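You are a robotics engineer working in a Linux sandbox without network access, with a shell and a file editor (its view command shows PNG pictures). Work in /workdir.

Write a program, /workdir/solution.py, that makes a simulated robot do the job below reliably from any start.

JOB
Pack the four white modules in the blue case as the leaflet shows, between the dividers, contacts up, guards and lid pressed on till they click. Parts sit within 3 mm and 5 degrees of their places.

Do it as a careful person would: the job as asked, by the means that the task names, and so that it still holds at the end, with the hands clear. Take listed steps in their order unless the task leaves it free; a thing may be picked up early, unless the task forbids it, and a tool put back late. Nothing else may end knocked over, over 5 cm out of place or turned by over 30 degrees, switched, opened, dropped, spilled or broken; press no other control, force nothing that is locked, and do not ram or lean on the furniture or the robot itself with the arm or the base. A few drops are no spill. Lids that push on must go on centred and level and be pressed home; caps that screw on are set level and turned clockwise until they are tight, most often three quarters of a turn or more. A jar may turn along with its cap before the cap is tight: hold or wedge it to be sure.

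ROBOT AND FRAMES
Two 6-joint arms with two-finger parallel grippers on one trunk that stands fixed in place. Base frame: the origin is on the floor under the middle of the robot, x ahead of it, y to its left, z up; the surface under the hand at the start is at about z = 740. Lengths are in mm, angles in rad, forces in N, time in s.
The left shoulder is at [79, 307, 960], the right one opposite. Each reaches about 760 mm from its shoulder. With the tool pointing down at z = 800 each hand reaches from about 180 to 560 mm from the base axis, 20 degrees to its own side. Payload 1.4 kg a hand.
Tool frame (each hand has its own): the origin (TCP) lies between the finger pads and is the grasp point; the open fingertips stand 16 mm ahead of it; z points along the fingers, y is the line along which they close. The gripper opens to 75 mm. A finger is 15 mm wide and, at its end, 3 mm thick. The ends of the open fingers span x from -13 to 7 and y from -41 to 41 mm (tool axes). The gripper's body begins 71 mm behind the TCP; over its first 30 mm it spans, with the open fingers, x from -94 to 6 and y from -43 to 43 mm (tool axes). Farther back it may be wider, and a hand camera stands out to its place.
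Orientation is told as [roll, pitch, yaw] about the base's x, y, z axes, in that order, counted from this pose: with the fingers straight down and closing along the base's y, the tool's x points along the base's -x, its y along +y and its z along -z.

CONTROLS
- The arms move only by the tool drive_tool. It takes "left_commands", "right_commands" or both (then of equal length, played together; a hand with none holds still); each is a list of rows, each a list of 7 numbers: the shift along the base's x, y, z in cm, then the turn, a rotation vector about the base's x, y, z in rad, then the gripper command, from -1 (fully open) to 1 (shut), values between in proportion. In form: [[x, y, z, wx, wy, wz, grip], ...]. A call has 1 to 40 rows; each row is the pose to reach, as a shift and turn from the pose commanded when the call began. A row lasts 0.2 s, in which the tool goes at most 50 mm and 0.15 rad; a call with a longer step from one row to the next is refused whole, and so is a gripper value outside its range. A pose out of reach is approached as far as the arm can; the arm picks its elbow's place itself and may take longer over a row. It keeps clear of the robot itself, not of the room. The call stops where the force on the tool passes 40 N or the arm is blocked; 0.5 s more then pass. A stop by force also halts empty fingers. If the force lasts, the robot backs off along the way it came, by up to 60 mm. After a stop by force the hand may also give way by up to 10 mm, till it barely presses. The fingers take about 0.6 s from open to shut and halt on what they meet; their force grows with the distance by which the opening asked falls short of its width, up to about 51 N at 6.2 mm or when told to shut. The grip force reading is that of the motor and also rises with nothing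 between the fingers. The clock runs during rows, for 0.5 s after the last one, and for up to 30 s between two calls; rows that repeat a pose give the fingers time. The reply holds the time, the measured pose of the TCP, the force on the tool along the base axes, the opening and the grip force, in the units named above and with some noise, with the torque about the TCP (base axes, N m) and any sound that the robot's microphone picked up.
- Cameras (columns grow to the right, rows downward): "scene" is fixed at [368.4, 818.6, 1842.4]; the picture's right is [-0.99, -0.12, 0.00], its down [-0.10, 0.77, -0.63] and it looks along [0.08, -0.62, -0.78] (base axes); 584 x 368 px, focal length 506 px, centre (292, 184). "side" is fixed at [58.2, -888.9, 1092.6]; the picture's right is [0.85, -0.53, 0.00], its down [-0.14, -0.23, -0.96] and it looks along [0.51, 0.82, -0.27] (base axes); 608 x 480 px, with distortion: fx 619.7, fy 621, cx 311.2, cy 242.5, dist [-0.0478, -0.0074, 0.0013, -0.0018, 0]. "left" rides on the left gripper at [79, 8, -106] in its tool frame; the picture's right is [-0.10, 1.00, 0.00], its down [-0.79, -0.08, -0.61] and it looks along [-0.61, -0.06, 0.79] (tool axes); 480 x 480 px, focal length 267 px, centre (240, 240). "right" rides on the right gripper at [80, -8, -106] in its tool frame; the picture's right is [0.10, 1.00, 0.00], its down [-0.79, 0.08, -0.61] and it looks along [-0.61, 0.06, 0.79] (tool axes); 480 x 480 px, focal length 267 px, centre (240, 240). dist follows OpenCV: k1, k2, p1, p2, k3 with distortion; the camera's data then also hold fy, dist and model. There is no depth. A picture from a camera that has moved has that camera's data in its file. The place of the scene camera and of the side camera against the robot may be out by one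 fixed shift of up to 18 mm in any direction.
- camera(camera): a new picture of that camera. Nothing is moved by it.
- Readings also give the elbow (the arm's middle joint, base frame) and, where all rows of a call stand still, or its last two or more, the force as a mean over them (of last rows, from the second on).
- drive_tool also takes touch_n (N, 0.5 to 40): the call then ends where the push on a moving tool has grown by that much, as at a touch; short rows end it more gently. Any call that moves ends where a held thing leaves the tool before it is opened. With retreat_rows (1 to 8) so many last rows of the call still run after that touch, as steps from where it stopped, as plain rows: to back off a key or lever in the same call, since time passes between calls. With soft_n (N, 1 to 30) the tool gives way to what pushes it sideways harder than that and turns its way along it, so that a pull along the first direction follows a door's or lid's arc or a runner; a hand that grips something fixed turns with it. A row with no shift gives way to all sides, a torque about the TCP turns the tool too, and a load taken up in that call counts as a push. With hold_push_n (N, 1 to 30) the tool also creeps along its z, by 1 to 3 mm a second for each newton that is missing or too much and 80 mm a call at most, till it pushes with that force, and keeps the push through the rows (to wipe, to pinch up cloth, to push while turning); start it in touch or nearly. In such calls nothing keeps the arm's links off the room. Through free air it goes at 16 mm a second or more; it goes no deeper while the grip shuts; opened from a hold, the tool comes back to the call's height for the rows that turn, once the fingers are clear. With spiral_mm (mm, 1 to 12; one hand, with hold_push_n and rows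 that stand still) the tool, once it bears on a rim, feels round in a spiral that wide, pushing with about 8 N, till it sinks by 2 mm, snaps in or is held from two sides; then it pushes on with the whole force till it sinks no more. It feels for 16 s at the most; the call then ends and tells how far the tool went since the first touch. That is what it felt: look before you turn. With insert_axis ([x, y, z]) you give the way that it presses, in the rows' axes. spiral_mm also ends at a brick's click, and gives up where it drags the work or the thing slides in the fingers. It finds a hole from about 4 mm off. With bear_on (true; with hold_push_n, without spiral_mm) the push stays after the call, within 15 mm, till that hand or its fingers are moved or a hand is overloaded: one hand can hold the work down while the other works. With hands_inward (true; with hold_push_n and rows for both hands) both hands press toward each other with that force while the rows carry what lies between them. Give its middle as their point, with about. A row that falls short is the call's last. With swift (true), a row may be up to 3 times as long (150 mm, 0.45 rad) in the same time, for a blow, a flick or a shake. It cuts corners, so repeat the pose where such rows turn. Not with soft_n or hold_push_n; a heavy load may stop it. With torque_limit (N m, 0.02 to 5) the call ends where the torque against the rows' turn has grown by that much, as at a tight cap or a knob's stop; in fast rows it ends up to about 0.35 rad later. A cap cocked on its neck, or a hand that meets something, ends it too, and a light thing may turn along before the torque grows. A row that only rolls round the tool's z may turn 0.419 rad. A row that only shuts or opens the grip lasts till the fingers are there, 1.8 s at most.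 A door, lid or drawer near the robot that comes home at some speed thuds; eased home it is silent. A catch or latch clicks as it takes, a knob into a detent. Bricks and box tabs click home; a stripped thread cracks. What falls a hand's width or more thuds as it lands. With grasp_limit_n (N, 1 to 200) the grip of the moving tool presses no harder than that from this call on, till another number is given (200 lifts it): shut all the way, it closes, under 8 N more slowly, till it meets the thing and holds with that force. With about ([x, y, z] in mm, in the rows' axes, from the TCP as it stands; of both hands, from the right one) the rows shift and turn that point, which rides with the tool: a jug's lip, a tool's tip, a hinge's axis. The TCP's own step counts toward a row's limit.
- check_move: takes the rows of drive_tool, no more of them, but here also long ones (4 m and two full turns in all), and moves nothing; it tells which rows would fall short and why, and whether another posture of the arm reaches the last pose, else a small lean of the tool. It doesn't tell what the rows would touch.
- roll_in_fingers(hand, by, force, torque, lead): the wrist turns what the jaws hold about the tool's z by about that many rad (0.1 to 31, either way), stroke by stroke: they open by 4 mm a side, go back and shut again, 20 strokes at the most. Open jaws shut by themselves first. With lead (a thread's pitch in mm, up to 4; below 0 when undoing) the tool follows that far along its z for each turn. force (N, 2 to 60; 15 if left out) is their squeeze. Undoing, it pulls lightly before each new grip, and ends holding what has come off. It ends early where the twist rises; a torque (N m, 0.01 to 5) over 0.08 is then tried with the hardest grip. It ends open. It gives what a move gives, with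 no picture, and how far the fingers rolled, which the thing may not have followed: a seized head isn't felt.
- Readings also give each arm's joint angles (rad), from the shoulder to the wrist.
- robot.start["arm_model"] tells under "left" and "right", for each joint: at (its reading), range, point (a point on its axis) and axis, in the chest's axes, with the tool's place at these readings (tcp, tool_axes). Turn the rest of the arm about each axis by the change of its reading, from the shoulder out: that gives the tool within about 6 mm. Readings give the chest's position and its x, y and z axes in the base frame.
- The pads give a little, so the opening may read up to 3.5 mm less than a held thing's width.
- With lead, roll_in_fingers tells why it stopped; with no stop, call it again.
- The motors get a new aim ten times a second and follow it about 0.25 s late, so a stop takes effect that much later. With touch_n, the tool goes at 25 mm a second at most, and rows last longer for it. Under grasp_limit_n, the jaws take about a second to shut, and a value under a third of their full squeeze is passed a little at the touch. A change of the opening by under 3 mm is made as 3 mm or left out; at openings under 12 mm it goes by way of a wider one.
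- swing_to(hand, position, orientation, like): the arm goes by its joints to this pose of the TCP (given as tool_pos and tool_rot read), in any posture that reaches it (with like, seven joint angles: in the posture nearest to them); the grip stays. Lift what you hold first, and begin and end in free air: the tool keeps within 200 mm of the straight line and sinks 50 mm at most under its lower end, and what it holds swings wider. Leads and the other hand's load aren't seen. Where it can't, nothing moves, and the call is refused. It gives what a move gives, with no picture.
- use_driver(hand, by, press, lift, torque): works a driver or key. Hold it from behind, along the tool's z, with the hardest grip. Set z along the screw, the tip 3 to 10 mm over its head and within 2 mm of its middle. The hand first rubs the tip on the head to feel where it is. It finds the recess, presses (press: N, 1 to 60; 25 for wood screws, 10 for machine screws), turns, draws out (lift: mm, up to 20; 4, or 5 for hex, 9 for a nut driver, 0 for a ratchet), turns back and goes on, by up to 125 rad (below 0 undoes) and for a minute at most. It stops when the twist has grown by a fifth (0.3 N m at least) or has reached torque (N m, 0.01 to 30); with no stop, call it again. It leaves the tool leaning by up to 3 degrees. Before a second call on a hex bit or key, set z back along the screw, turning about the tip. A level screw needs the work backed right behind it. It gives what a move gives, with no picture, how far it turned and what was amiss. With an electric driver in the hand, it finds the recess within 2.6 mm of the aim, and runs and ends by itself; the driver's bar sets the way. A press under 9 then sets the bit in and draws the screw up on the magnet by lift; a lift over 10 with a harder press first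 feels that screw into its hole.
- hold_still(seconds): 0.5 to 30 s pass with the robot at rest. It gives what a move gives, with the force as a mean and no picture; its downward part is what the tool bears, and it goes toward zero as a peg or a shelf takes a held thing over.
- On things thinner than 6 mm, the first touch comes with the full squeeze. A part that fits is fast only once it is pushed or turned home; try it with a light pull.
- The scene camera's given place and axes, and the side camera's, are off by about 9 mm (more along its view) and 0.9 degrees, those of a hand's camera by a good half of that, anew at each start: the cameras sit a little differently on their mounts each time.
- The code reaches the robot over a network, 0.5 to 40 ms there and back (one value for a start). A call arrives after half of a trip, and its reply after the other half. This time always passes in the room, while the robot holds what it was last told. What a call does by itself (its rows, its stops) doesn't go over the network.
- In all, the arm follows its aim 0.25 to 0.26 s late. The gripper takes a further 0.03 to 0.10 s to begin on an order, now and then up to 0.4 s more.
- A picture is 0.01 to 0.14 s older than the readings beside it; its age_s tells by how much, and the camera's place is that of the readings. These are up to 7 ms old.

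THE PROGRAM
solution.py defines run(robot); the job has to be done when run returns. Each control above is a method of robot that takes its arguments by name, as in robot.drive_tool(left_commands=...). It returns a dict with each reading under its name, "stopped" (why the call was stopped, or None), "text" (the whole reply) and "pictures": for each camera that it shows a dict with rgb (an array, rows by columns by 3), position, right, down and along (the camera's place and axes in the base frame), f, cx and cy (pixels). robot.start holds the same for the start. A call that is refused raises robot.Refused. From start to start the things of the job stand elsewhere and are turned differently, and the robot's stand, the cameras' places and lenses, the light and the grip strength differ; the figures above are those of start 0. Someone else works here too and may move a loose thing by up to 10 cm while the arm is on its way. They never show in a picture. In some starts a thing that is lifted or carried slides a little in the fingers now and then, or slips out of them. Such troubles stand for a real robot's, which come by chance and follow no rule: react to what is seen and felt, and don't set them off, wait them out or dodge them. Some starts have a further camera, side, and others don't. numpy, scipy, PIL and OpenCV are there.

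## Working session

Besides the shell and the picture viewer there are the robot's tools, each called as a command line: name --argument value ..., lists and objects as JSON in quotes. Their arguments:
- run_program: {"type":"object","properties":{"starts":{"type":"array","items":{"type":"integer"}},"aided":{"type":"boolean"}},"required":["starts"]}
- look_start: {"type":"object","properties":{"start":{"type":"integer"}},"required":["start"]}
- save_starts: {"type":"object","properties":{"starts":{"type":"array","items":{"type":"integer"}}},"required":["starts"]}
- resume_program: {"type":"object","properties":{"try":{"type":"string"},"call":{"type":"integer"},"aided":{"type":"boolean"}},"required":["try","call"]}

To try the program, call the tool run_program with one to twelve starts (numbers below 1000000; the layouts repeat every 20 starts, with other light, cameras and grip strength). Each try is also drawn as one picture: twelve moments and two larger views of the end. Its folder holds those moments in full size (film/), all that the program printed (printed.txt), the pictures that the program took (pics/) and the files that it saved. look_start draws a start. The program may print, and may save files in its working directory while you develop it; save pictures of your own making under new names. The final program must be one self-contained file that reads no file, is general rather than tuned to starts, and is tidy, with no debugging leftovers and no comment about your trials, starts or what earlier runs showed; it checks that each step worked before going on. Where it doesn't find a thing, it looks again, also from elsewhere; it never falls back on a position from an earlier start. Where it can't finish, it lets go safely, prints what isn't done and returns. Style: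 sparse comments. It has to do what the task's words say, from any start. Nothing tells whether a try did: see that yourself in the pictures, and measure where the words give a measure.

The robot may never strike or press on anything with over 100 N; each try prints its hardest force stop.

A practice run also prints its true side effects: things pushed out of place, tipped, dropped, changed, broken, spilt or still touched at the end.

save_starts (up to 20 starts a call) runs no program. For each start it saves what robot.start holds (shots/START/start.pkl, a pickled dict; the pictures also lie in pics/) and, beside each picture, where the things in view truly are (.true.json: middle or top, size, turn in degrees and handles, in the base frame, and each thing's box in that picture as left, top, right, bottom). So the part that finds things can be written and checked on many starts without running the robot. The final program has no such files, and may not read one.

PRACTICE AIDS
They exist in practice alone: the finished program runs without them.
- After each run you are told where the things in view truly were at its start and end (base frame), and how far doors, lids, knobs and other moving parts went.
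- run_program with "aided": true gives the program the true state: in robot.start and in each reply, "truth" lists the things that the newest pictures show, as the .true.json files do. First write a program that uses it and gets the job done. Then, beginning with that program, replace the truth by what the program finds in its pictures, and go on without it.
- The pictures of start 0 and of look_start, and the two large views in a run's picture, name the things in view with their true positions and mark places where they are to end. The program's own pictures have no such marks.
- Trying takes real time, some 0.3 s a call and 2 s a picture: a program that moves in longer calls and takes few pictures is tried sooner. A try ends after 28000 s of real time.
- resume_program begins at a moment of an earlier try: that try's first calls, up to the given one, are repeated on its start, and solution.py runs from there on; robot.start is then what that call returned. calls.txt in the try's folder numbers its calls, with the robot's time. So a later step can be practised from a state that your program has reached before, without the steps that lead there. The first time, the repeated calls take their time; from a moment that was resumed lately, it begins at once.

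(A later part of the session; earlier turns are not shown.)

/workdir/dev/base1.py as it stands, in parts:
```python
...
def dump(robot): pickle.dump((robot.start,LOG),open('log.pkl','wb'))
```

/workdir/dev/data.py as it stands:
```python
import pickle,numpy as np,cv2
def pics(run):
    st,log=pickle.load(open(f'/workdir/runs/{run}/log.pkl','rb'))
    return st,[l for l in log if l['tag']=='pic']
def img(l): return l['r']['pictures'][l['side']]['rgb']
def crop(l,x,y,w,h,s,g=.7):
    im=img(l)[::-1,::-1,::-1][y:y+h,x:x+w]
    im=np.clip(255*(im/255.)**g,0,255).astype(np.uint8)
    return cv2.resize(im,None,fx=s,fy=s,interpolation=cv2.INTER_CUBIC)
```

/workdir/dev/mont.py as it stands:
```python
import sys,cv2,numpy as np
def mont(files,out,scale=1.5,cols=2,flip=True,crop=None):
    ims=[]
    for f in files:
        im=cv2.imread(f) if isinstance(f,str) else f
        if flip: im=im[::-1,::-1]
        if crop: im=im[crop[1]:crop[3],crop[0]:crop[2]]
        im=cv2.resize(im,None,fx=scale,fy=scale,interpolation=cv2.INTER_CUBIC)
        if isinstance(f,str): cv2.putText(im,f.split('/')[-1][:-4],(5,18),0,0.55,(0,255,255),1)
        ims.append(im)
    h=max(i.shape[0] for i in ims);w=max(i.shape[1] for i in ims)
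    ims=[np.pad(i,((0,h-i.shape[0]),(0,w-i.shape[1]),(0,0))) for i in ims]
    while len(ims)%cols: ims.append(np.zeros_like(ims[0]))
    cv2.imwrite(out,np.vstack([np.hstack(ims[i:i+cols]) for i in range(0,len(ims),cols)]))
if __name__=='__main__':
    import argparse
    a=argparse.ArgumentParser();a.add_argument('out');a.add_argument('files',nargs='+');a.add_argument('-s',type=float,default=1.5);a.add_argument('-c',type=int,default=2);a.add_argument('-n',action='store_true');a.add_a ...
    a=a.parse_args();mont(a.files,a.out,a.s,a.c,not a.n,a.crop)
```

View /workdir/view/a.png

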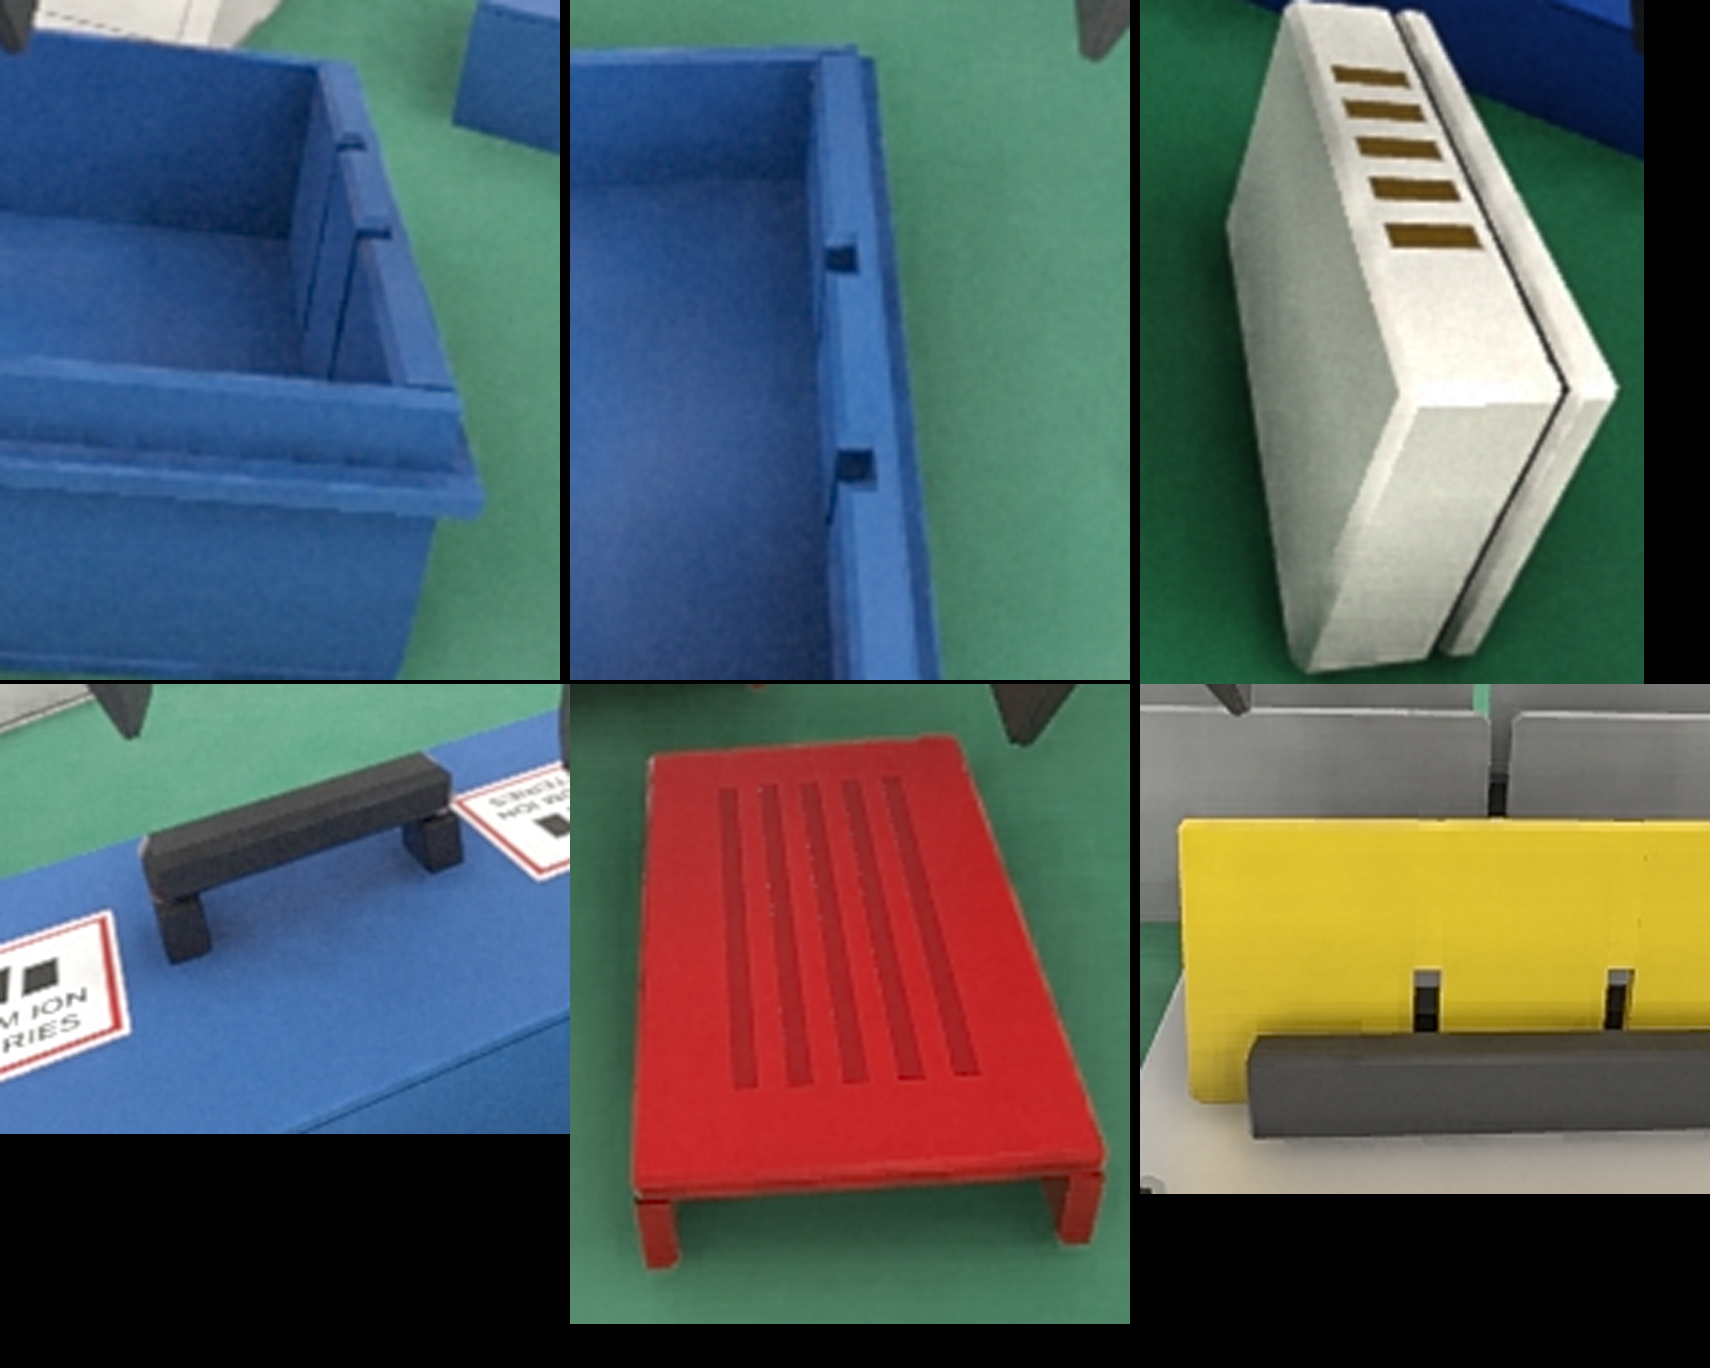

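```bash
cd /workdir; mkdir -p src; cat > src/a_math.py <<'EOF'
"""Packs four modules in the transit case: dividers, modules, guards, lid."""
import itertools

import cv2
import numpy as np
from scipy.spatial import ConvexHull
from scipy.spatial.transform import Rotation

TABLE = 740.0
DOWN = np.diag([-1.0, 1.0, -1.0])
norm = np.linalg.norm


def turn(vector):
    return cv2.Rodrigues(np.array(vector, float))[0]


def turn_vector(matrix):
    return Rotation.from_matrix(matrix).as_rotvec()


def pose(position=(0, 0, 0), axes=np.eye(3)):
    out = np.eye(4)
    out[:3, :3], out[:3, 3] = axes, position
    return out


def flat_pose(x, y, yaw, z=TABLE):
    return pose((x, y, z), turn((0, 0, yaw)))


def twist(v):
    return pose(v[:3], turn(v[3:]))


def untwist(t):
    return np.r_[t[:3, 3], turn_vector(t[:3, :3])]


def inv(t):
    return pose(-t[:3, :3].T @ t[:3, 3], t[:3, :3].T)


def apply(t, points):
    return np.asarray(points, float) @ t[:3, :3].T + t[:3, 3]


def yaw_of(t):
    return np.arctan2(t[1, 0], t[0, 0])


def wrap(angle, period=2 * np.pi):
    return (angle + period / 2) % period - period / 2
EOF
cat > dev/shapes0.py <<'EOF'
GREEN, BLUE, RED, YELLOW, WHITE, GREY, BLACK, BROWN, WINE, HAND = range(10)


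def box(x, y, z):
    """Corners of a box; a single number stands for a span about zero."""
    spans = [(-s, s) if np.isscalar(s) else s for s in (x, y, z)]
    return np.array(list(itertools.product(*spans)), float)


def both(solids, axis):
    flip = np.where(np.arange(3) == axis, -1, 1)
    return solids + [(corners * flip, colour) for corners, colour in solids]


class Shape:
    """Convex solids of one colour each, with points spread along their edges."""

    def __init__(self, solids, spacing=2.5):
        faces, points, tangents, self.index = [], [], [], []
        base = 0
        for corners, _ in solids:
            planes = ConvexHull(corners).equations
            planes = planes[np.unique(planes.round(4) + 0.0, axis=0, return_index=True)[1]]
            faces.append(planes)
            on = np.abs(corners @ planes[:, :3].T + planes[:, 3]) < 1e-3
            for i, j in itertools.combinations(range(len(corners)), 2):
                edge = corners[j] - corners[i]
                length = norm(edge)
                if (on[i] & on[j]).sum() > 1 and length > 2.9:
                    count = max(1, int((length - 1.5) / spacing))
                    for t in 0.5 + (np.arange(count) - (count - 1) / 2) * spacing / length:
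                        points.append(corners[i] + t * edge)
                        tangents.append(edge / length)
                        self.index.append((base + i, base + j, t))
            base += len(corners)
        most = max(map(len, faces))
        self.planes = np.array([np.vstack([f] + [f[:1]] * (most - len(f))) for f in faces], np.float32)
        self.colours = np.array([colour for _, colour in solids])
        self.solids = [corners for corners, _ in solids]
        self.corners = np.vstack(self.solids)
        points = np.array(points)
        buried = ((np.einsum('spk,nk->nsp', self.planes[..., :3], points) + self.planes[..., 3]).max(2) < -0.1).any(1)
        self.points, self.tangents = points[~buried], np.array(tangents)[~buried]
        self.index = np.array(self.index)[~buried]
        self.centre = (self.corners.min(0) + self.corners.max(0)) / 2
        self.radius = norm(self.corners - self.centre, axis=1).max()

    def cast(self, origin, rays):
        """Depth, colour and surface normal where rays from one origin first meet the shape."""
        depth, colour, normal = np.full(len(rays), np.inf), np.zeros(len(rays), int), np.zeros((len(rays), 3))
        near = np.flatnonzero(norm(np.cross(rays, self.centre - origin), axis=1) < self.radius * norm(rays, axis=1))
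        slope = np.einsum('spk,nk->pns', self.planes[..., :3], rays[near].astype(np.float32)) + 1e-9
        t = -(self.planes[..., :3] @ origin + self.planes[..., 3]).T[:, None].astype(np.float32) / slope
        entries = np.where(slope < 0, t, -np.inf)
        enter, leave = entries.max(0), np.where(slope > 0, t, np.inf).min(0)
        enter[(enter >= leave) | (enter < 0)] = np.inf
        solid, rows = enter.argmin(1), np.arange(len(near))
        depth[near], colour[near] = enter[rows, solid], self.colours[solid]
        normal[near] = self.planes[solid, entries[:, rows, solid].argmax(0), :3]
        return depth, colour, normal
EOF
cat > dev/vis0.py <<'EOF'
# Mean and spread of each colour as log(R/G), log(B/G) and log brightness against the bench.
PALETTE = np.array([
    [-0.66, -0.30, -0.1, 0.22, 0.13, 0.6], [-0.75, 0.62, -0.5, 0.35, 0.22, 0.7], [1.55, 0.0, -0.2, 0.5, 0.25, 0.6],
    [0.12, -1.3, 0.3, 0.15, 0.5, 0.5], [-0.02, -0.04, 0.6, 0.12, 0.12, 0.4], [-0.03, 0.0, 0.1, 0.13, 0.13, 0.45],
    [0.0, 0.0, -0.9, 0.15, 0.15, 0.5], [0.3, -0.8, -0.4, 0.2, 0.45, 0.6], [1.4, 0.0, -0.4, 0.5, 0.25, 0.6],
    [0.0, 0.0, -0.7, 0.15, 0.15, 0.5]])


def chroma(rgb):
    log = np.log(np.maximum(rgb, 0) + 8.0)
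    return np.stack([log[..., 0] - log[..., 1], log[..., 2] - log[..., 1], np.log(np.maximum(rgb.mean(-1), 0) + 8.0)], -1)


class View:
    """One picture, with its lens and its colour balance."""

    def __init__(self, picture):
        self.rgb = picture['rgb'].astype(np.float32)
        self.f, self.middle = picture['f'], np.array([picture['cx'], picture['cy']]) - 0.5
        self.given = pose(picture['position'], np.array([picture[k] for k in ('right', 'down', 'along')]).T)
        self.given[:3, :3] = Rotation.from_matrix(self.given[:3, :3]).as_matrix()
        c = chroma(self.rgb[::4, ::4]).reshape(-1, 3)
        bench = c[(c[:, 0] < -0.3) & (c[:, 1] < -0.1) & (c[:, 1] > -0.7)]
        self.cast = np.r_[np.median(bench[:, :2], 0) - PALETTE[GREEN, :2], np.percentile(bench[:, 2], 70)]

    def project(self, points):
        return self.middle + self.f * points[..., :2] / np.maximum(points[..., 2:], 1.0)

    def rays(self, pixels):
        return np.concatenate([(pixels - self.middle) / self.f, np.ones_like(pixels[..., :1])], -1)

    def sample(self, pixels):
        p = pixels.astype(np.float32)
        return cv2.remap(self.rgb, p[..., 0], p[..., 1], cv2.INTER_CUBIC, borderMode=cv2.BORDER_REPLICATE)

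    def inside(self, pixels, margin=4):
        return ((pixels > margin) & (pixels < np.array(self.rgb.shape[1::-1]) - 1 - margin)).all(-1)

    def likeness(self, rgb, colour):
        spec = PALETTE[colour]
        z = (chroma(rgb) - self.cast - spec[..., :3]) / spec[..., 3:]
        return 1 / (1 + ((z * z).sum(-1) / 6) ** 3)


def trace(scene, rays):
    """Nearest surface along camera rays; scene holds (shape, pose in the camera's frame)."""
    depth, colour, normal = np.full(len(rays), np.inf), np.full(len(rays), GREEN), np.zeros((len(rays), 3))
    for shape, t in scene:
        d, c, n = shape.cast(-t[:3, :3].T @ t[:3, 3], rays @ t[:3, :3])
        hit = d < depth
        depth[hit], colour[hit], normal[hit] = d[hit], c[hit], n[hit] @ t[:3, :3].T
    return depth, colour, normal


class Edges:
    """The edge points of one shape that a view should show, and what lies on either side of them."""

    def __init__(self, view, shape, t, others=(), up=None):
        points, tangents = apply(t, shape.points), shape.tangents @ t[:3, :3].T
        pixels = view.project(points)
        along = view.project(points + tangents) - pixels
        stretch = norm(along, axis=1) + 1e-9
        keep = np.flatnonzero(view.inside(pixels) & (points[:, 2] > 20) & (stretch > 0.2 * view.f / points[:, 2]))
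        scene = [(shape, t), *others]
        keep = keep[trace(scene, view.rays(pixels[keep]))[0] > points[keep, 2] - 0.3]
        along = along[keep] / stretch[keep, None]
        across = along[:, ::-1] * (1, -1)
        sides = [trace(scene, view.rays(pixels[keep] + s * across)) for s in (-2.5, -0.3, 0.3, 2.5)]
        (_, far_a, fn_a), (_, a, n_a), (_, b, n_b), (_, far_b, fn_b) = sides
        up = t[:3, 2] if up is None else up
        shade = (n_b - n_a) @ up
        crease = (a == b) & (np.abs(shade) > 0.6) & (np.abs((fn_a - n_a) @ up) < 0.1) & (np.abs((fn_b - n_b) @ up) < 0.1)
        good = ((a != b) | crease) & (a == far_a) & (b == far_b)
        if not (shape.colours == HAND).any():
            good &= (a != HAND) & (b != HAND)
        good[np.setdiff1d(np.arange(len(keep)), np.unique(np.c_[pixels[keep] // 1.5], axis=0, return_index=True)[1])] = False
        self.view, self.which = view, keep[good]
        self.points = shape.points[self.which]
        self.along, self.across, self.sides = along[good], across[good], (a[good], b[good])
        self.shade = np.where(crease, np.sign(shade), 0)[good]

    def measure(self, t, reach):
        """Finds each edge within reach pixels of where the pose puts it."""
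        view = self.view
        pixels = view.project(apply(t, self.points))
        steps = np.arange(-reach - 3, reach + 3.1, 0.5)
        line = pixels[:, None] + steps[:, None] * self.across[:, None]
        rgb = sum(view.sample(line + s * self.along[:, None]) for s in (-1, 0, 1)) / 3
        before, after = (rgb[:, 2:-10] + rgb[:, 3:-9]) / 2, (rgb[:, 9:-3] + rgb[:, 10:-2]) / 2
        light = np.maximum(rgb, 0) ** 2.2
        ...
EOF
python3 - <<'EOF'
import sys;sys.path.insert(0,'dev')
from data import *
np.set_printoptions(precision=0,suppress=True,linewidth=170)
_,A=pics('008_start11');_,B=pics('008_start10')
r=pickle.load(open('runs/003_start0/guard0.pkl','rb'))['pictures']['left']['rgb'][::-1,::-1]
print(r[250,205:218].T); print(r[240,238:252].T)
im=img(B[14])[::-1,::-1]; print(im[330,215:230].T)
im=img(A[69])[::-1,::-1]; print(im[350,200:214].T)
im=img(A[10])[::-1,::-1]; print(im[330,270:284].T)
EOF
```

```text
[[159 164 164 163 164 166 166 165 166 165 162 159 148]
 [ 22  22  22  21  22  23  22  21  21  20  19  21  20]
 [ 23  23  23  22  22  23  22  21  22  21  21  23  21]]
[[124 128 140 152 155 152 141 127 123 129 143 153 156 157]
 [ 16  16  19  23  23  23  20  14  13  15  20  23  22  20]
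 [ 18  17  20  23  24  24  21  15  15  17  22  23  22  21]]
[[ 32  28  27  26  26  33  59 106 140 166 171 172 173 175 174]
 [ 63  58  55  53  53  49  42  36  23  25  22  21  21  22  20]
 [ 42  39  36  36  35  32  29  28  20  24  21  21  21  22  21]]
[[ 46  42  41  42  44  44  41  62 125 141 140 137 137 138]
 [ 86  84  81  79  81  80  73  87 138 151 151 149 149 149]
 [ 65  63  60  59  62  61  55  70 127 142 138 137 137 138]]
[[14 19 34 39 34 36 39 41 42 43 44 44 45 44]
 [41 50 73 81 79 81 83 86 88 89 92 91 93 93]
 [80 78 81 71 60 60 63 64 64 66 69 70 72 71]]
```

```bash
cd /workdir; python3 - <<'EOF'
s=open('dev/vis0.py').read()
i=s.index("        before, after = (rgb")
s=s[:i]+'''        before, after = (rgb[:, 1:-11] + rgb[:, 2:-10]) / 2, (rgb[:, 10:-2] + rgb[:, 11:-1]) / 2
        slope = norm(rgb[:, 2:] - rgb[:, :-2], axis=2)
        left, peak, right = slope[:, 4:-6], slope[:, 5:-5], slope[:, 6:-4]
        step = after - before
        score = view.likeness(before, self.sides[0][:, None]) * view.likeness(after, self.sides[1][:, None])
        score *= np.clip(norm(step, axis=2) / np.where(self.shade, 25, 40)[:, None] - 0.3, 0, 1)
        score *= (peak >= left) & (peak > right) & (step.sum(2) * self.shade[:, None] >= 0)
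        place = steps[6:-6] + 0.25 * (right - left) / np.maximum(2 * peak - left - right, 1e-6)
        best = (score * np.sqrt(peak) * np.exp(-0.5 * (steps[6:-6] / reach) ** 2)).argmax(1)
        rows = np.arange(len(best))
        weight = score[rows, best] * np.where(self.shade, 0.4, 1.0)
        return pixels + np.clip(place[rows, best], -99, 99)[:, None] * self.across, np.where(weight > 0.08, weight, 0)

    def residuals(self, t, found):
        """Offsets from the found edges, and their slopes for a twist in the shape's frame."""
        points = apply(t, self.points)
        offset = ((self.view.project(points) - found) * self.across).sum(1)
        z = np.maximum(points[:, 2:], 1.0)
        g = np.c_[self.across, -(self.across * points[:, :2] / z).sum(1)] * self.view.f / z @ t[:3, :3]
        return offset, np.c_[g, np.cross(self.points, g)]


class Fit:
    """Pose of a shape in the camera's frame, from a guess with the given spread (mm, rad; shape axes)."""

    def __init__(self, view, shape, guess, spread, others=(), reaches=(14, 8, 4, 2, 2), up=None):
        t, prior = guess, np.diag(1 / np.array(spread, float) ** 2)
        for reach in reaches:
            edges = Edges(view, shape, t, others, up)
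            self.pose, self.count, self.share, self.information = t, 0, 0.0, prior
            if len(edges.points) < 8:
                return
            found, weight = edges.measure(t, reach)
            for scale in np.geomspace(reach, reach / 4, 5):
                offset, slopes = edges.residuals(t, found)
                w = weight / (1 + (offset / scale) ** 2) ** 2 / max(scale, 0.8) ** 2
                information = slopes.T * w @ slopes + prior
                t = t @ twist(-np.linalg.solve(information, slopes.T @ (w * offset) + prior @ untwist(inv(guess) @ t)))
        offset = edges.residuals(t, found)[0]
        hit = (weight > 0) & (np.abs(offset) < 1.0)
        outline = edges.shade == 0
        self.pose, self.information, self.count = t, information, hit.sum()
        self.share = (hit & outline).sum() / max(outline.sum(), 1)
        self.edges, self.found, self.weight, self.offset = edges, found, weight, offset
'''
open('dev/vis0.py','w').write(s)
EOF
cat > dev/geo.py <<'EOF'
exec(open('/workdir/src/a_math.py').read());exec(open('/workdir/dev/shapes0.py').read());exec(open('/workdir/dev/vis0.py').read())
from data import *
from mont import mont
np.set_printoptions(precision=2,suppress=True,linewidth=170)
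def case(p):
    L,W,FL,FW,H=p['L'],p['W'],p['FL'],p['FW'],p['H'];ix,iy,gx,c=p['ix'],p['iy'],p['gx'],p['c'];g0,g1=p['g0'],p['g1']
    f=(p['f0'],p['f1'])
    s=[(box(L,W,(0,p['fl'])),BLUE)]
    s+=both([(np.vstack([box(L,(iy,W),(0,H-c))[[0,1,2,4,5,6]],box(L,(iy+c,W),(H-1,H))[1::2]]),BLUE),(box(FL,(W-1,FW),f),BLUE),
        (box(p['lx'],(W-1,W+.1),(p['l0'],p['l1'])),YELLOW)],1)
    def block(a,b): return (np.vstack([box((ix,gx+.5),(a,b),(0,H-c)),box((ix+c,gx+.5),(a+c,b-c),(H-1,H))[1::2]]),BLUE)
    s+=both([(box((gx,L),W,(0,H)),BLUE),(box((L-1,FL),FW,f),BLUE),block(-g0,g0),block(g1,iy+c),block(-iy-c,-g1)],0)
    return s
PC=dict(L=106.5,W=54,FL=110,FW=57.5,H=48,ix=97.5,iy=50.5,gx=103,c=1.5,g0=12.1,g1=16.1,f0=33,f1=36,fl=3,lx=45,l0=10,l1=26)
def module(p):
    c=p['c'];L,T,H=p['L'],p['T'],p['H']
    s=[(np.vstack([box(L,T-c,(0,H)),box(L-c,T,(c,H-c))]),WHITE)]
    s+=[(box((k*p['dx']-p['cx'],k*p['dx']+p['cx']),(p['y0'],p['y1']),(H-1,H+p['ch'])),BROWN) for k in range(-2,3)]
    return s
PM=dict(L=47,T=16,H=64,c=2,dx=10,cx=2.2,y0=-6,y1=6,ch=.1)
def guard(p):
    L,W,H=p['L'],p['W'],p['H']
    s=[(box(L,W,(p['t'],H)),RED)]+both([(box(p['LL'],(p['w'],p['W2']),(0,p['t']+.3)),RED)],1)
    s+=[(box(p['sx'],(k*p['dy']-p['sy'],k*p['dy']+p['sy']),(H-1,H+.05)),WINE) for k in range(-2,3)]
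    return s
PG=dict(L=28,W=19,H=13,t=10.5,LL=28,w=16.4,W2=19,sx=19,dy=5,sy=1.1)
def lid(p):
    s=[(box(p['L'],p['W'],(0,p['H'])),BLUE)]
    c=p['c']
    s+=[(np.vstack([box(p['hx'],p['hy'],(p['h0']+c,p['h1']-c)),box(p['hx'],p['hy']-c,(p['h0'],p['h1']))]),BLACK)]
    s+=both([(box((p['p0'],p['p1']),p['py'],(p['H']-1,p['h0']+1)),BLACK),(box((p['a0'],p['a1']),p['ay'],(p['H']-1,p['H']+.1)),WHITE)],0)
    return s
PL=dict(L=109.5,W=57,H=38,hx=36,hy=7,h0=55,h1=67,c=2,p0=27,p1=35,py=6,a0=44,a1=96,ay=26)
def longdiv(p):
    return both([(box((p['s'],p['L']),p['T'],(0,p['H'])),GREY)],0)+[(box(p['s']+.2,p['T'],(0,p['h'])),GREY)]
def crossdiv(p):
    return both([(box((p['s1'],p['CL']),p['T'],(0,p['ch']+.2)),YELLOW)],0)+[(box(p['s0'],p['T'],(0,p['ch']+.2)),YELLOW),(box(p['CL'],p['T'],(p['ch'],p['H'])),YELLOW)]
def rack(p):
    s=[(box(p['bx'],(p['b0'],p['b1']),(0,p['bh'])),GREY)]
    for y in (-45,0,45):
        s+=[(v+(0,y,0),c) for v,c in both([(box(p['rx'],(p['r0'],p['r1']),(p['bh']-1,p['rh'])),BLACK)],1)]
        s+=[(v+(0,y,8),c) for v,c in (crossdiv if y<0 else longdiv)(p)]
    return s
PR=dict(s=2,L=102,T=1.5,H=46,h=23,s0=12.1,s1=16.1,CL=49.5,ch=23,bx=55,b0=-70,b1=70,bh=8,rx=38,r0=2,r1=7,rh=20)
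def draw(view,fits,scale=2,extra=()):
    im=cv2.resize(view.rgb.astype(np.uint8)[:,:,::-1],None,fx=scale,fy=scale,interpolation=cv2.INTER_CUBIC)
    im=np.clip(255*(im/255.)**.75,0,255).astype(np.uint8)
    for f in fits:
        if not hasattr(f,'edges'): continue
        px=view.project(apply(f.pose,f.edges.points))
        for p,w,o in zip(px,f.weight,f.offset):
            col=(0,255,0) if w>0 and abs(o)<.5 else (0,255,255) if w>0 and abs(o)<1 else (255,0,255) if w>0 else (0,0,255)
            cv2.circle(im,tuple(np.round(((p+.5)*scale-.5)*8).astype(int)),8,col,-1,cv2.LINE_AA,3)
    return im[::-1,::-1].copy()
def truth(st,name,k=0):
    t=[t for t in st['truth'] if t['name']==name][k]
    return flat_pose(*t['centre'][:2],np.radians(t['yaw']))
EOF
cat > dev/t1.py <<'EOF'
import sys,time;sys.path.insert(0,'dev')
from geo import *
st,A=pics('008_start11');sb,B=pics('008_start10')
ims=[]
for P,ids,sh,T in [(A,[0,1,11],Shape(case(PC)),truth(st,'transit case')),(A,[63,69],Shape(module(PM)),truth(st,'white module',1)),(A,[74],Shape(lid(PL)),truth(st,'case lid')),(B,[14],Shape(guard(PG)),truth(sb,'contact guard',1)),(B,[2,8],Shape(rack(PR)),truth(sb,'long divider',0))]:
  for i in ids:
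    v=View(P[i]['r']['pictures'][P[i]['side']]);t0=time.time()
    f=Fit(v,sh,inv(v.given)@T,[15,15,10,.06,.06,.06],reaches=(30,20,14,8,4,2,2))
    print(i,f.count,round(f.share,2),untwist(inv(T)@v.given@f.pose)*[1,1,1,57,57,57],v.cast,round(time.time()-t0,2))
    ims.append(draw(v,[f],1.4)[280:])
mont(ims,'view/a.png',1,3,False)
EOF
python3 dev/t1.py
```

```text
0 299 0.98 [ 5.99 -6.07 -1.97 -3.14  0.19  3.54] [0.03 0.05 4.76] 0.25
1 366 0.82 [ 7.37 -1.44 -5.11 -2.73 -1.4   3.14] [0.02 0.05 4.67] 0.31
11 270 0.75 [  4.41  -2.4  -11.89  -2.43  -1.67   3.1 ] [0.02 0.04 4.58] 0.2
63 133 0.86 [-2.85  0.83  2.78  0.85  1.82  3.98] [0.03 0.05 4.73] 0.05
69 181 0.81 [-2.81 -1.39 -2.24 -0.59  3.22  3.59] [0.04 0.05 4.74] 0.06
74 318 0.58 [ 3.69 -7.34 -2.35 -2.21 -1.81  3.34] [0.03 0.05 4.74] 0.12
14 190 0.87 [-3.58 -8.6   6.74 -0.34 -2.46 -3.5 ] [ 0.03 -0.02  4.49] 0.06
2 466 0.65 [ 3.84 -2.1   8.58  2.97 -0.64 -2.28] [ 0.04 -0.01  4.58] 0.21
8 459 0.6 [ 3.12  5.94  6.56  2.1  -2.02 -2.3 ] [ 0.05 -0.02  4.57] 0.22
```

View /workdir/view/a.png

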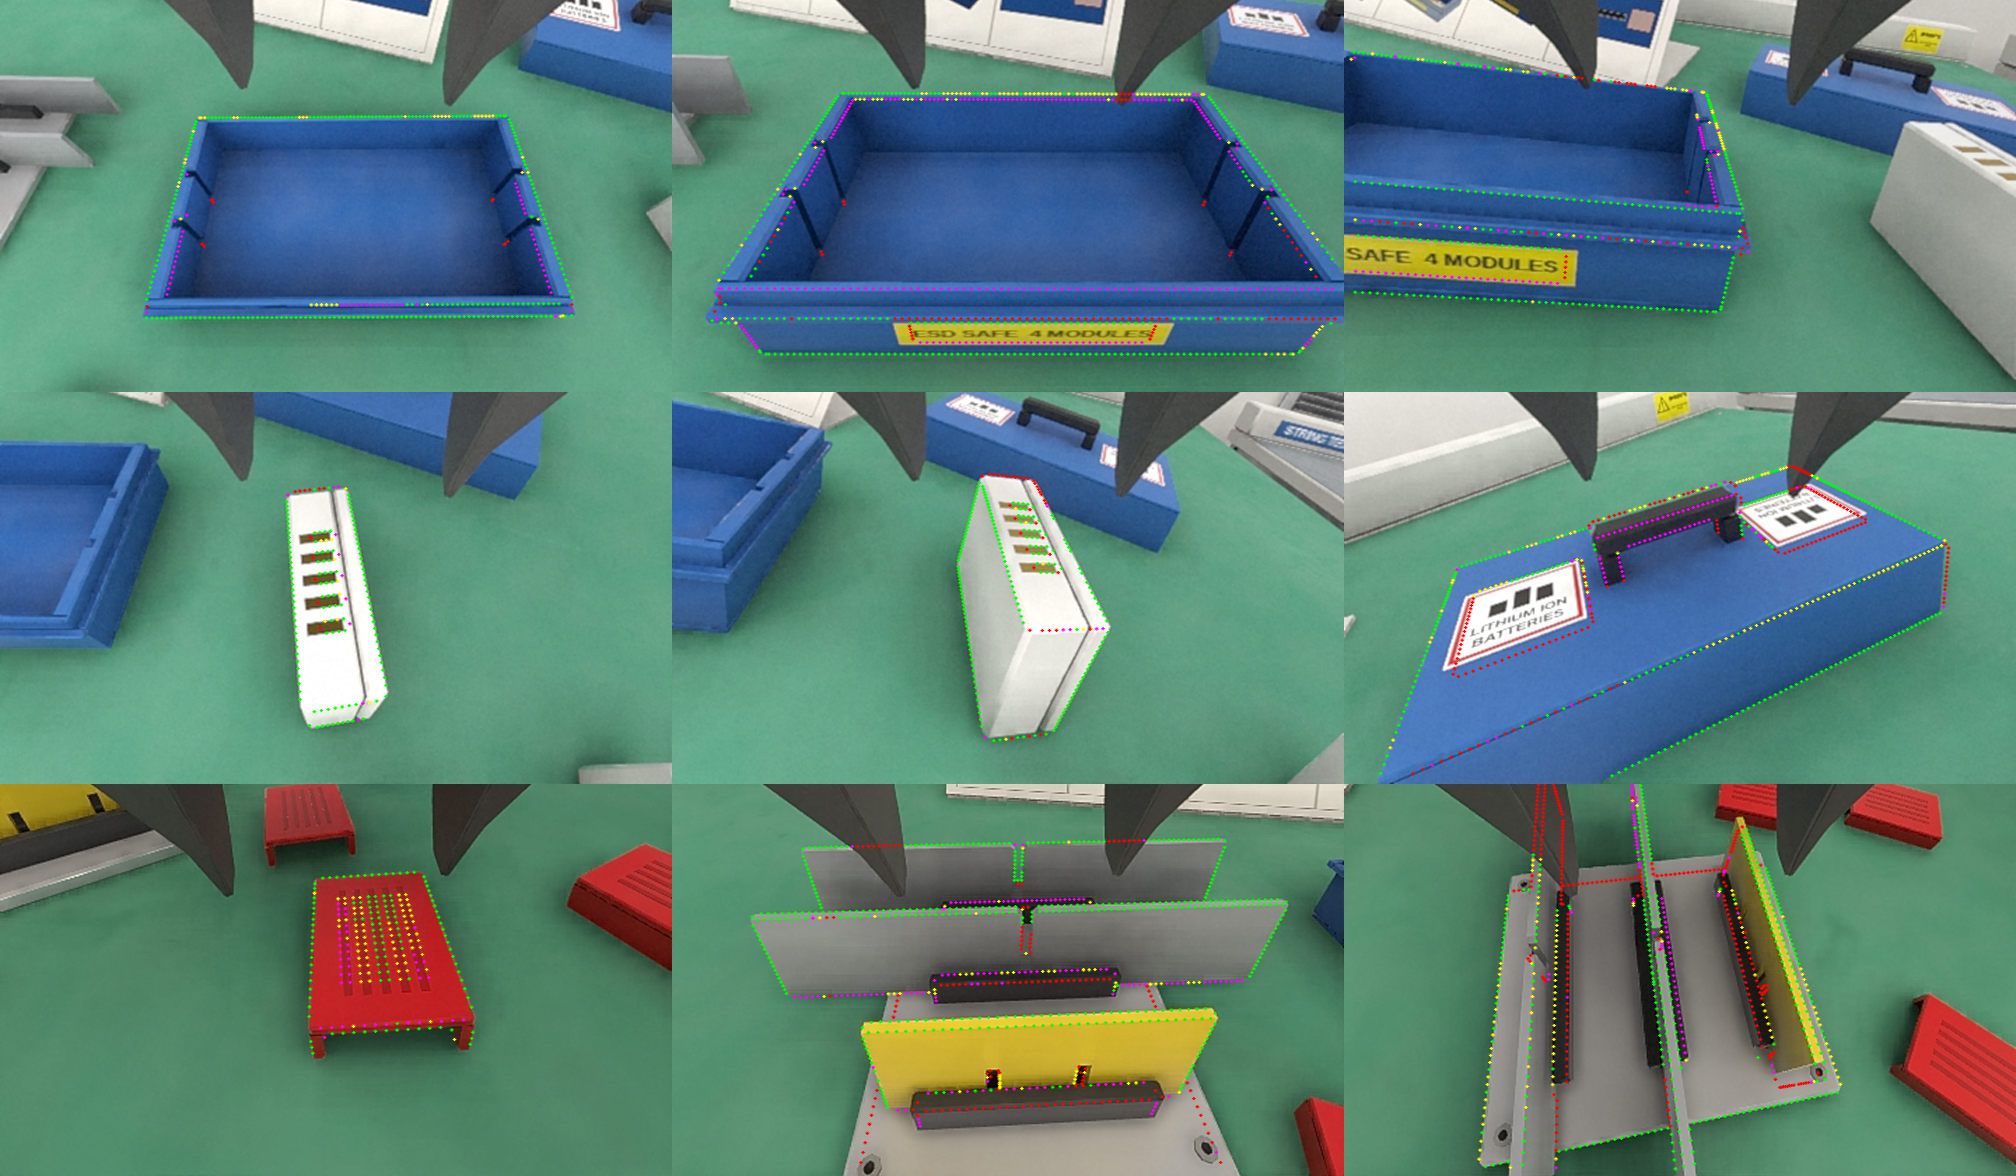

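```bash
cd /workdir; cat > dev/calib.py <<'EOF'
import sys,time;sys.path.insert(0,'dev')
from geo import *
def calib(fn,P,views,fixed,sched=(6,5,4,3,2,2,2),others=None,prior=3.):
    """views: list of (View, pose). fixed: name->sigma"""
    P=dict(P);P0=dict(P);keys=list(P);poses=[t for v,t in views]
    sig=np.array([fixed.get(k,prior) for k in keys])
    for reach in sched:
        sh=Shape(fn(P));V=lambda p:np.vstack([c for c,_ in fn(p)])
        dV=[(V({**P,k:P[k]+.01})-V(P))/.01 for k in keys]
        i,j,t=sh.index[:,0].astype(int),sh.index[:,1].astype(int),sh.index[:,2:]
        dP=np.array([d[i]*(1-t)+d[j]*t for d in dV])
        E=[Edges(v,sh,T,others(n) if others else ()) for n,((v,_),T) in enumerate(zip(views,poses))]
        M=[e.measure(T,reach) for e,T in zip(E,poses)];base=[e.points.copy() for e in E]
        x=np.zeros(len(keys))
        for scale in np.geomspace(reach,reach/3,4):
            H=np.diag(1/sig**2);g=(np.array([P[k]-P0[k] for k in keys])+x)/sig**2;S=[];res=[]
            for e,(found,w),T,b in zip(E,M,poses,base):
                D=dP[:,e.which];e.points=b+np.einsum('k,knj->nj',x,D)
                o,J=e.residuals(T,found);K=np.einsum('nj,knj->nk',J[:,:3],D)
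                ww=w/(1+(o/scale)**2)**2;A=np.linalg.inv(J.T*ww@J+np.diag([1e-3]*3+[10]*3));B=J.T*ww@K
                H+=K.T*ww@K-B.T@A@B;g+=K.T@(ww*o)-B.T@A@(J.T@(ww*o));S.append((A,B,J.T@(ww*o)));res.append(o[w>0])
            d=-np.linalg.solve(H,g);x+=d
            poses=[T@twist(-A@(c+B@d)) for T,(A,B,c) in zip(poses,S)]
        P={k:P[k]+a for k,a in zip(keys,x)}
    sd=np.sqrt(np.diag(np.linalg.inv(H)))*.4
    print(' '.join(f'{k}={P[k]:.2f}({s:.2f})' for k,s in zip(keys,sd)),'| med',np.median(np.abs(np.concatenate(res))).round(2))
    return P,poses
def getviews(P,name,sh,T,ids=None):
    out=[]
    for i,l in enumerate(P):
        if (ids is None and l['name']==name) or (ids and i in ids):
            v=View(l['r']['pictures'][l['side']])
            f=Fit(v,sh,inv(v.given)@T,[15,15,10,.06,.06,.06],reaches=(30,20,14,8,4,2,2))
            if f.share>.45: out.append((v,f.pose))
            else: print('skip',i,f.share)
    return out
if __name__=='__main__':
    st,A=pics('008_start11');sb,B=pics('008_start10');ims=[]
    PC.update(lx=50,l0=8.5,l1=27);PM.update(y0=-3.5,y1=9);PG.update(sx=20,dy=4.7);PL.update(a1=97,ay=22,h1=66,H=39,hx=37,p0=29,p1=37);PR.update(bx=60,b0=-70,rh=22,rx=40)
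    for fn,P,D,name,T,fixed,show in [(case,PC,A,'case',truth(st,'transit case'),dict(FL=.01,FW=.3,H=.3),[1,10,11]),
        (module,PM,A,'module',truth(st,'white module',1),dict(L=.01,H=.3,ch=.1),[1,6]),
        (lid,PL,A,'lid',truth(st,'case lid'),dict(L=.01,W=.3),[4]),
        (guard,PG,B,'guard',truth(sb,'contact guard',1),dict(L=.01,H=.3),[2]),
        (rack,PR,B,'rack',truth(sb,'long divider',0),dict(L=.01,H=.3,T=.1),[2,8])]:
        V=getviews(D,name,Shape(fn(P)),T)
        Q,poses=calib(fn,P,V,fixed,sched=(8,6,5,4,3,2,2))
        pickle.dump((Q,poses),open(f'dev/cal_{name}.pkl','wb'))
        for i in show: ims.append(draw(V[i][0],[Fit(V[i][0],Shape(fn(Q)),poses[i],[5,5,5,.05,.05,.05],reaches=(2,2))],1.4)[280:])
    mont(ims,'view/a.png',1,3,False)
EOF
python3 dev/calib.py
```

```text
L=105.96(0.05) W=53.40(0.03) FL=110.00(0.00) FW=57.50(0.03) H=46.82(0.07) ix=97.52(0.04) iy=50.39(0.03) gx=103.03(0.10) c=0.06(0.04) g0=12.43(0.11) g1=16.39(0.11) f0=34.60(0.11) f1=36.02(0.09) fl=3.00(1.20) lx=50.01(0.09) l0=8.65(0.05) l1=25.42(0.06) | med 0.17
L=47.00(0.00) T=16.20(0.02) H=63.83(0.11) c=1.34(0.05) dx=10.09(0.01) cx=2.35(0.01) y0=-3.37(0.05) y1=11.40(0.04) ch=0.21(0.04) | med 0.1
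L=109.50(0.00) W=57.03(0.04) H=40.38(0.06) hx=34.43(0.08) hy=7.66(0.04) h0=54.66(0.13) h1=66.99(0.11) c=2.92(0.12) p0=25.94(0.10) p1=35.47(0.07) py=7.47(0.18) a0=44.89(0.05) a1=99.49(0.08) ay=23.66(0.04) | med 0.18
skip 14 0.43805309734513276
skip 18 0.4170403587443946
L=28.00(0.00) W=19.30(0.04) H=12.91(0.11) t=11.72(0.77) LL=27.73(0.08) w=15.99(0.21) W2=19.05(0.08) sx=19.98(1.20) dy=4.83(0.01) sy=1.13(0.01) | med 0.13
s=2.11(0.03) L=102.01(0.00) T=1.56(0.01) H=44.63(0.04) h=21.10(0.20) s0=12.52(0.09) s1=16.55(0.08) CL=49.63(0.02) ch=22.19(0.16) bx=59.98(0.02) b0=-69.92(0.02) b1=69.93(0.04) bh=5.18(0.07) rx=39.27(0.03) r0=2.04(0.02) r1=7.88(0.02) rh=19.78(0.05) | med 0.11
```

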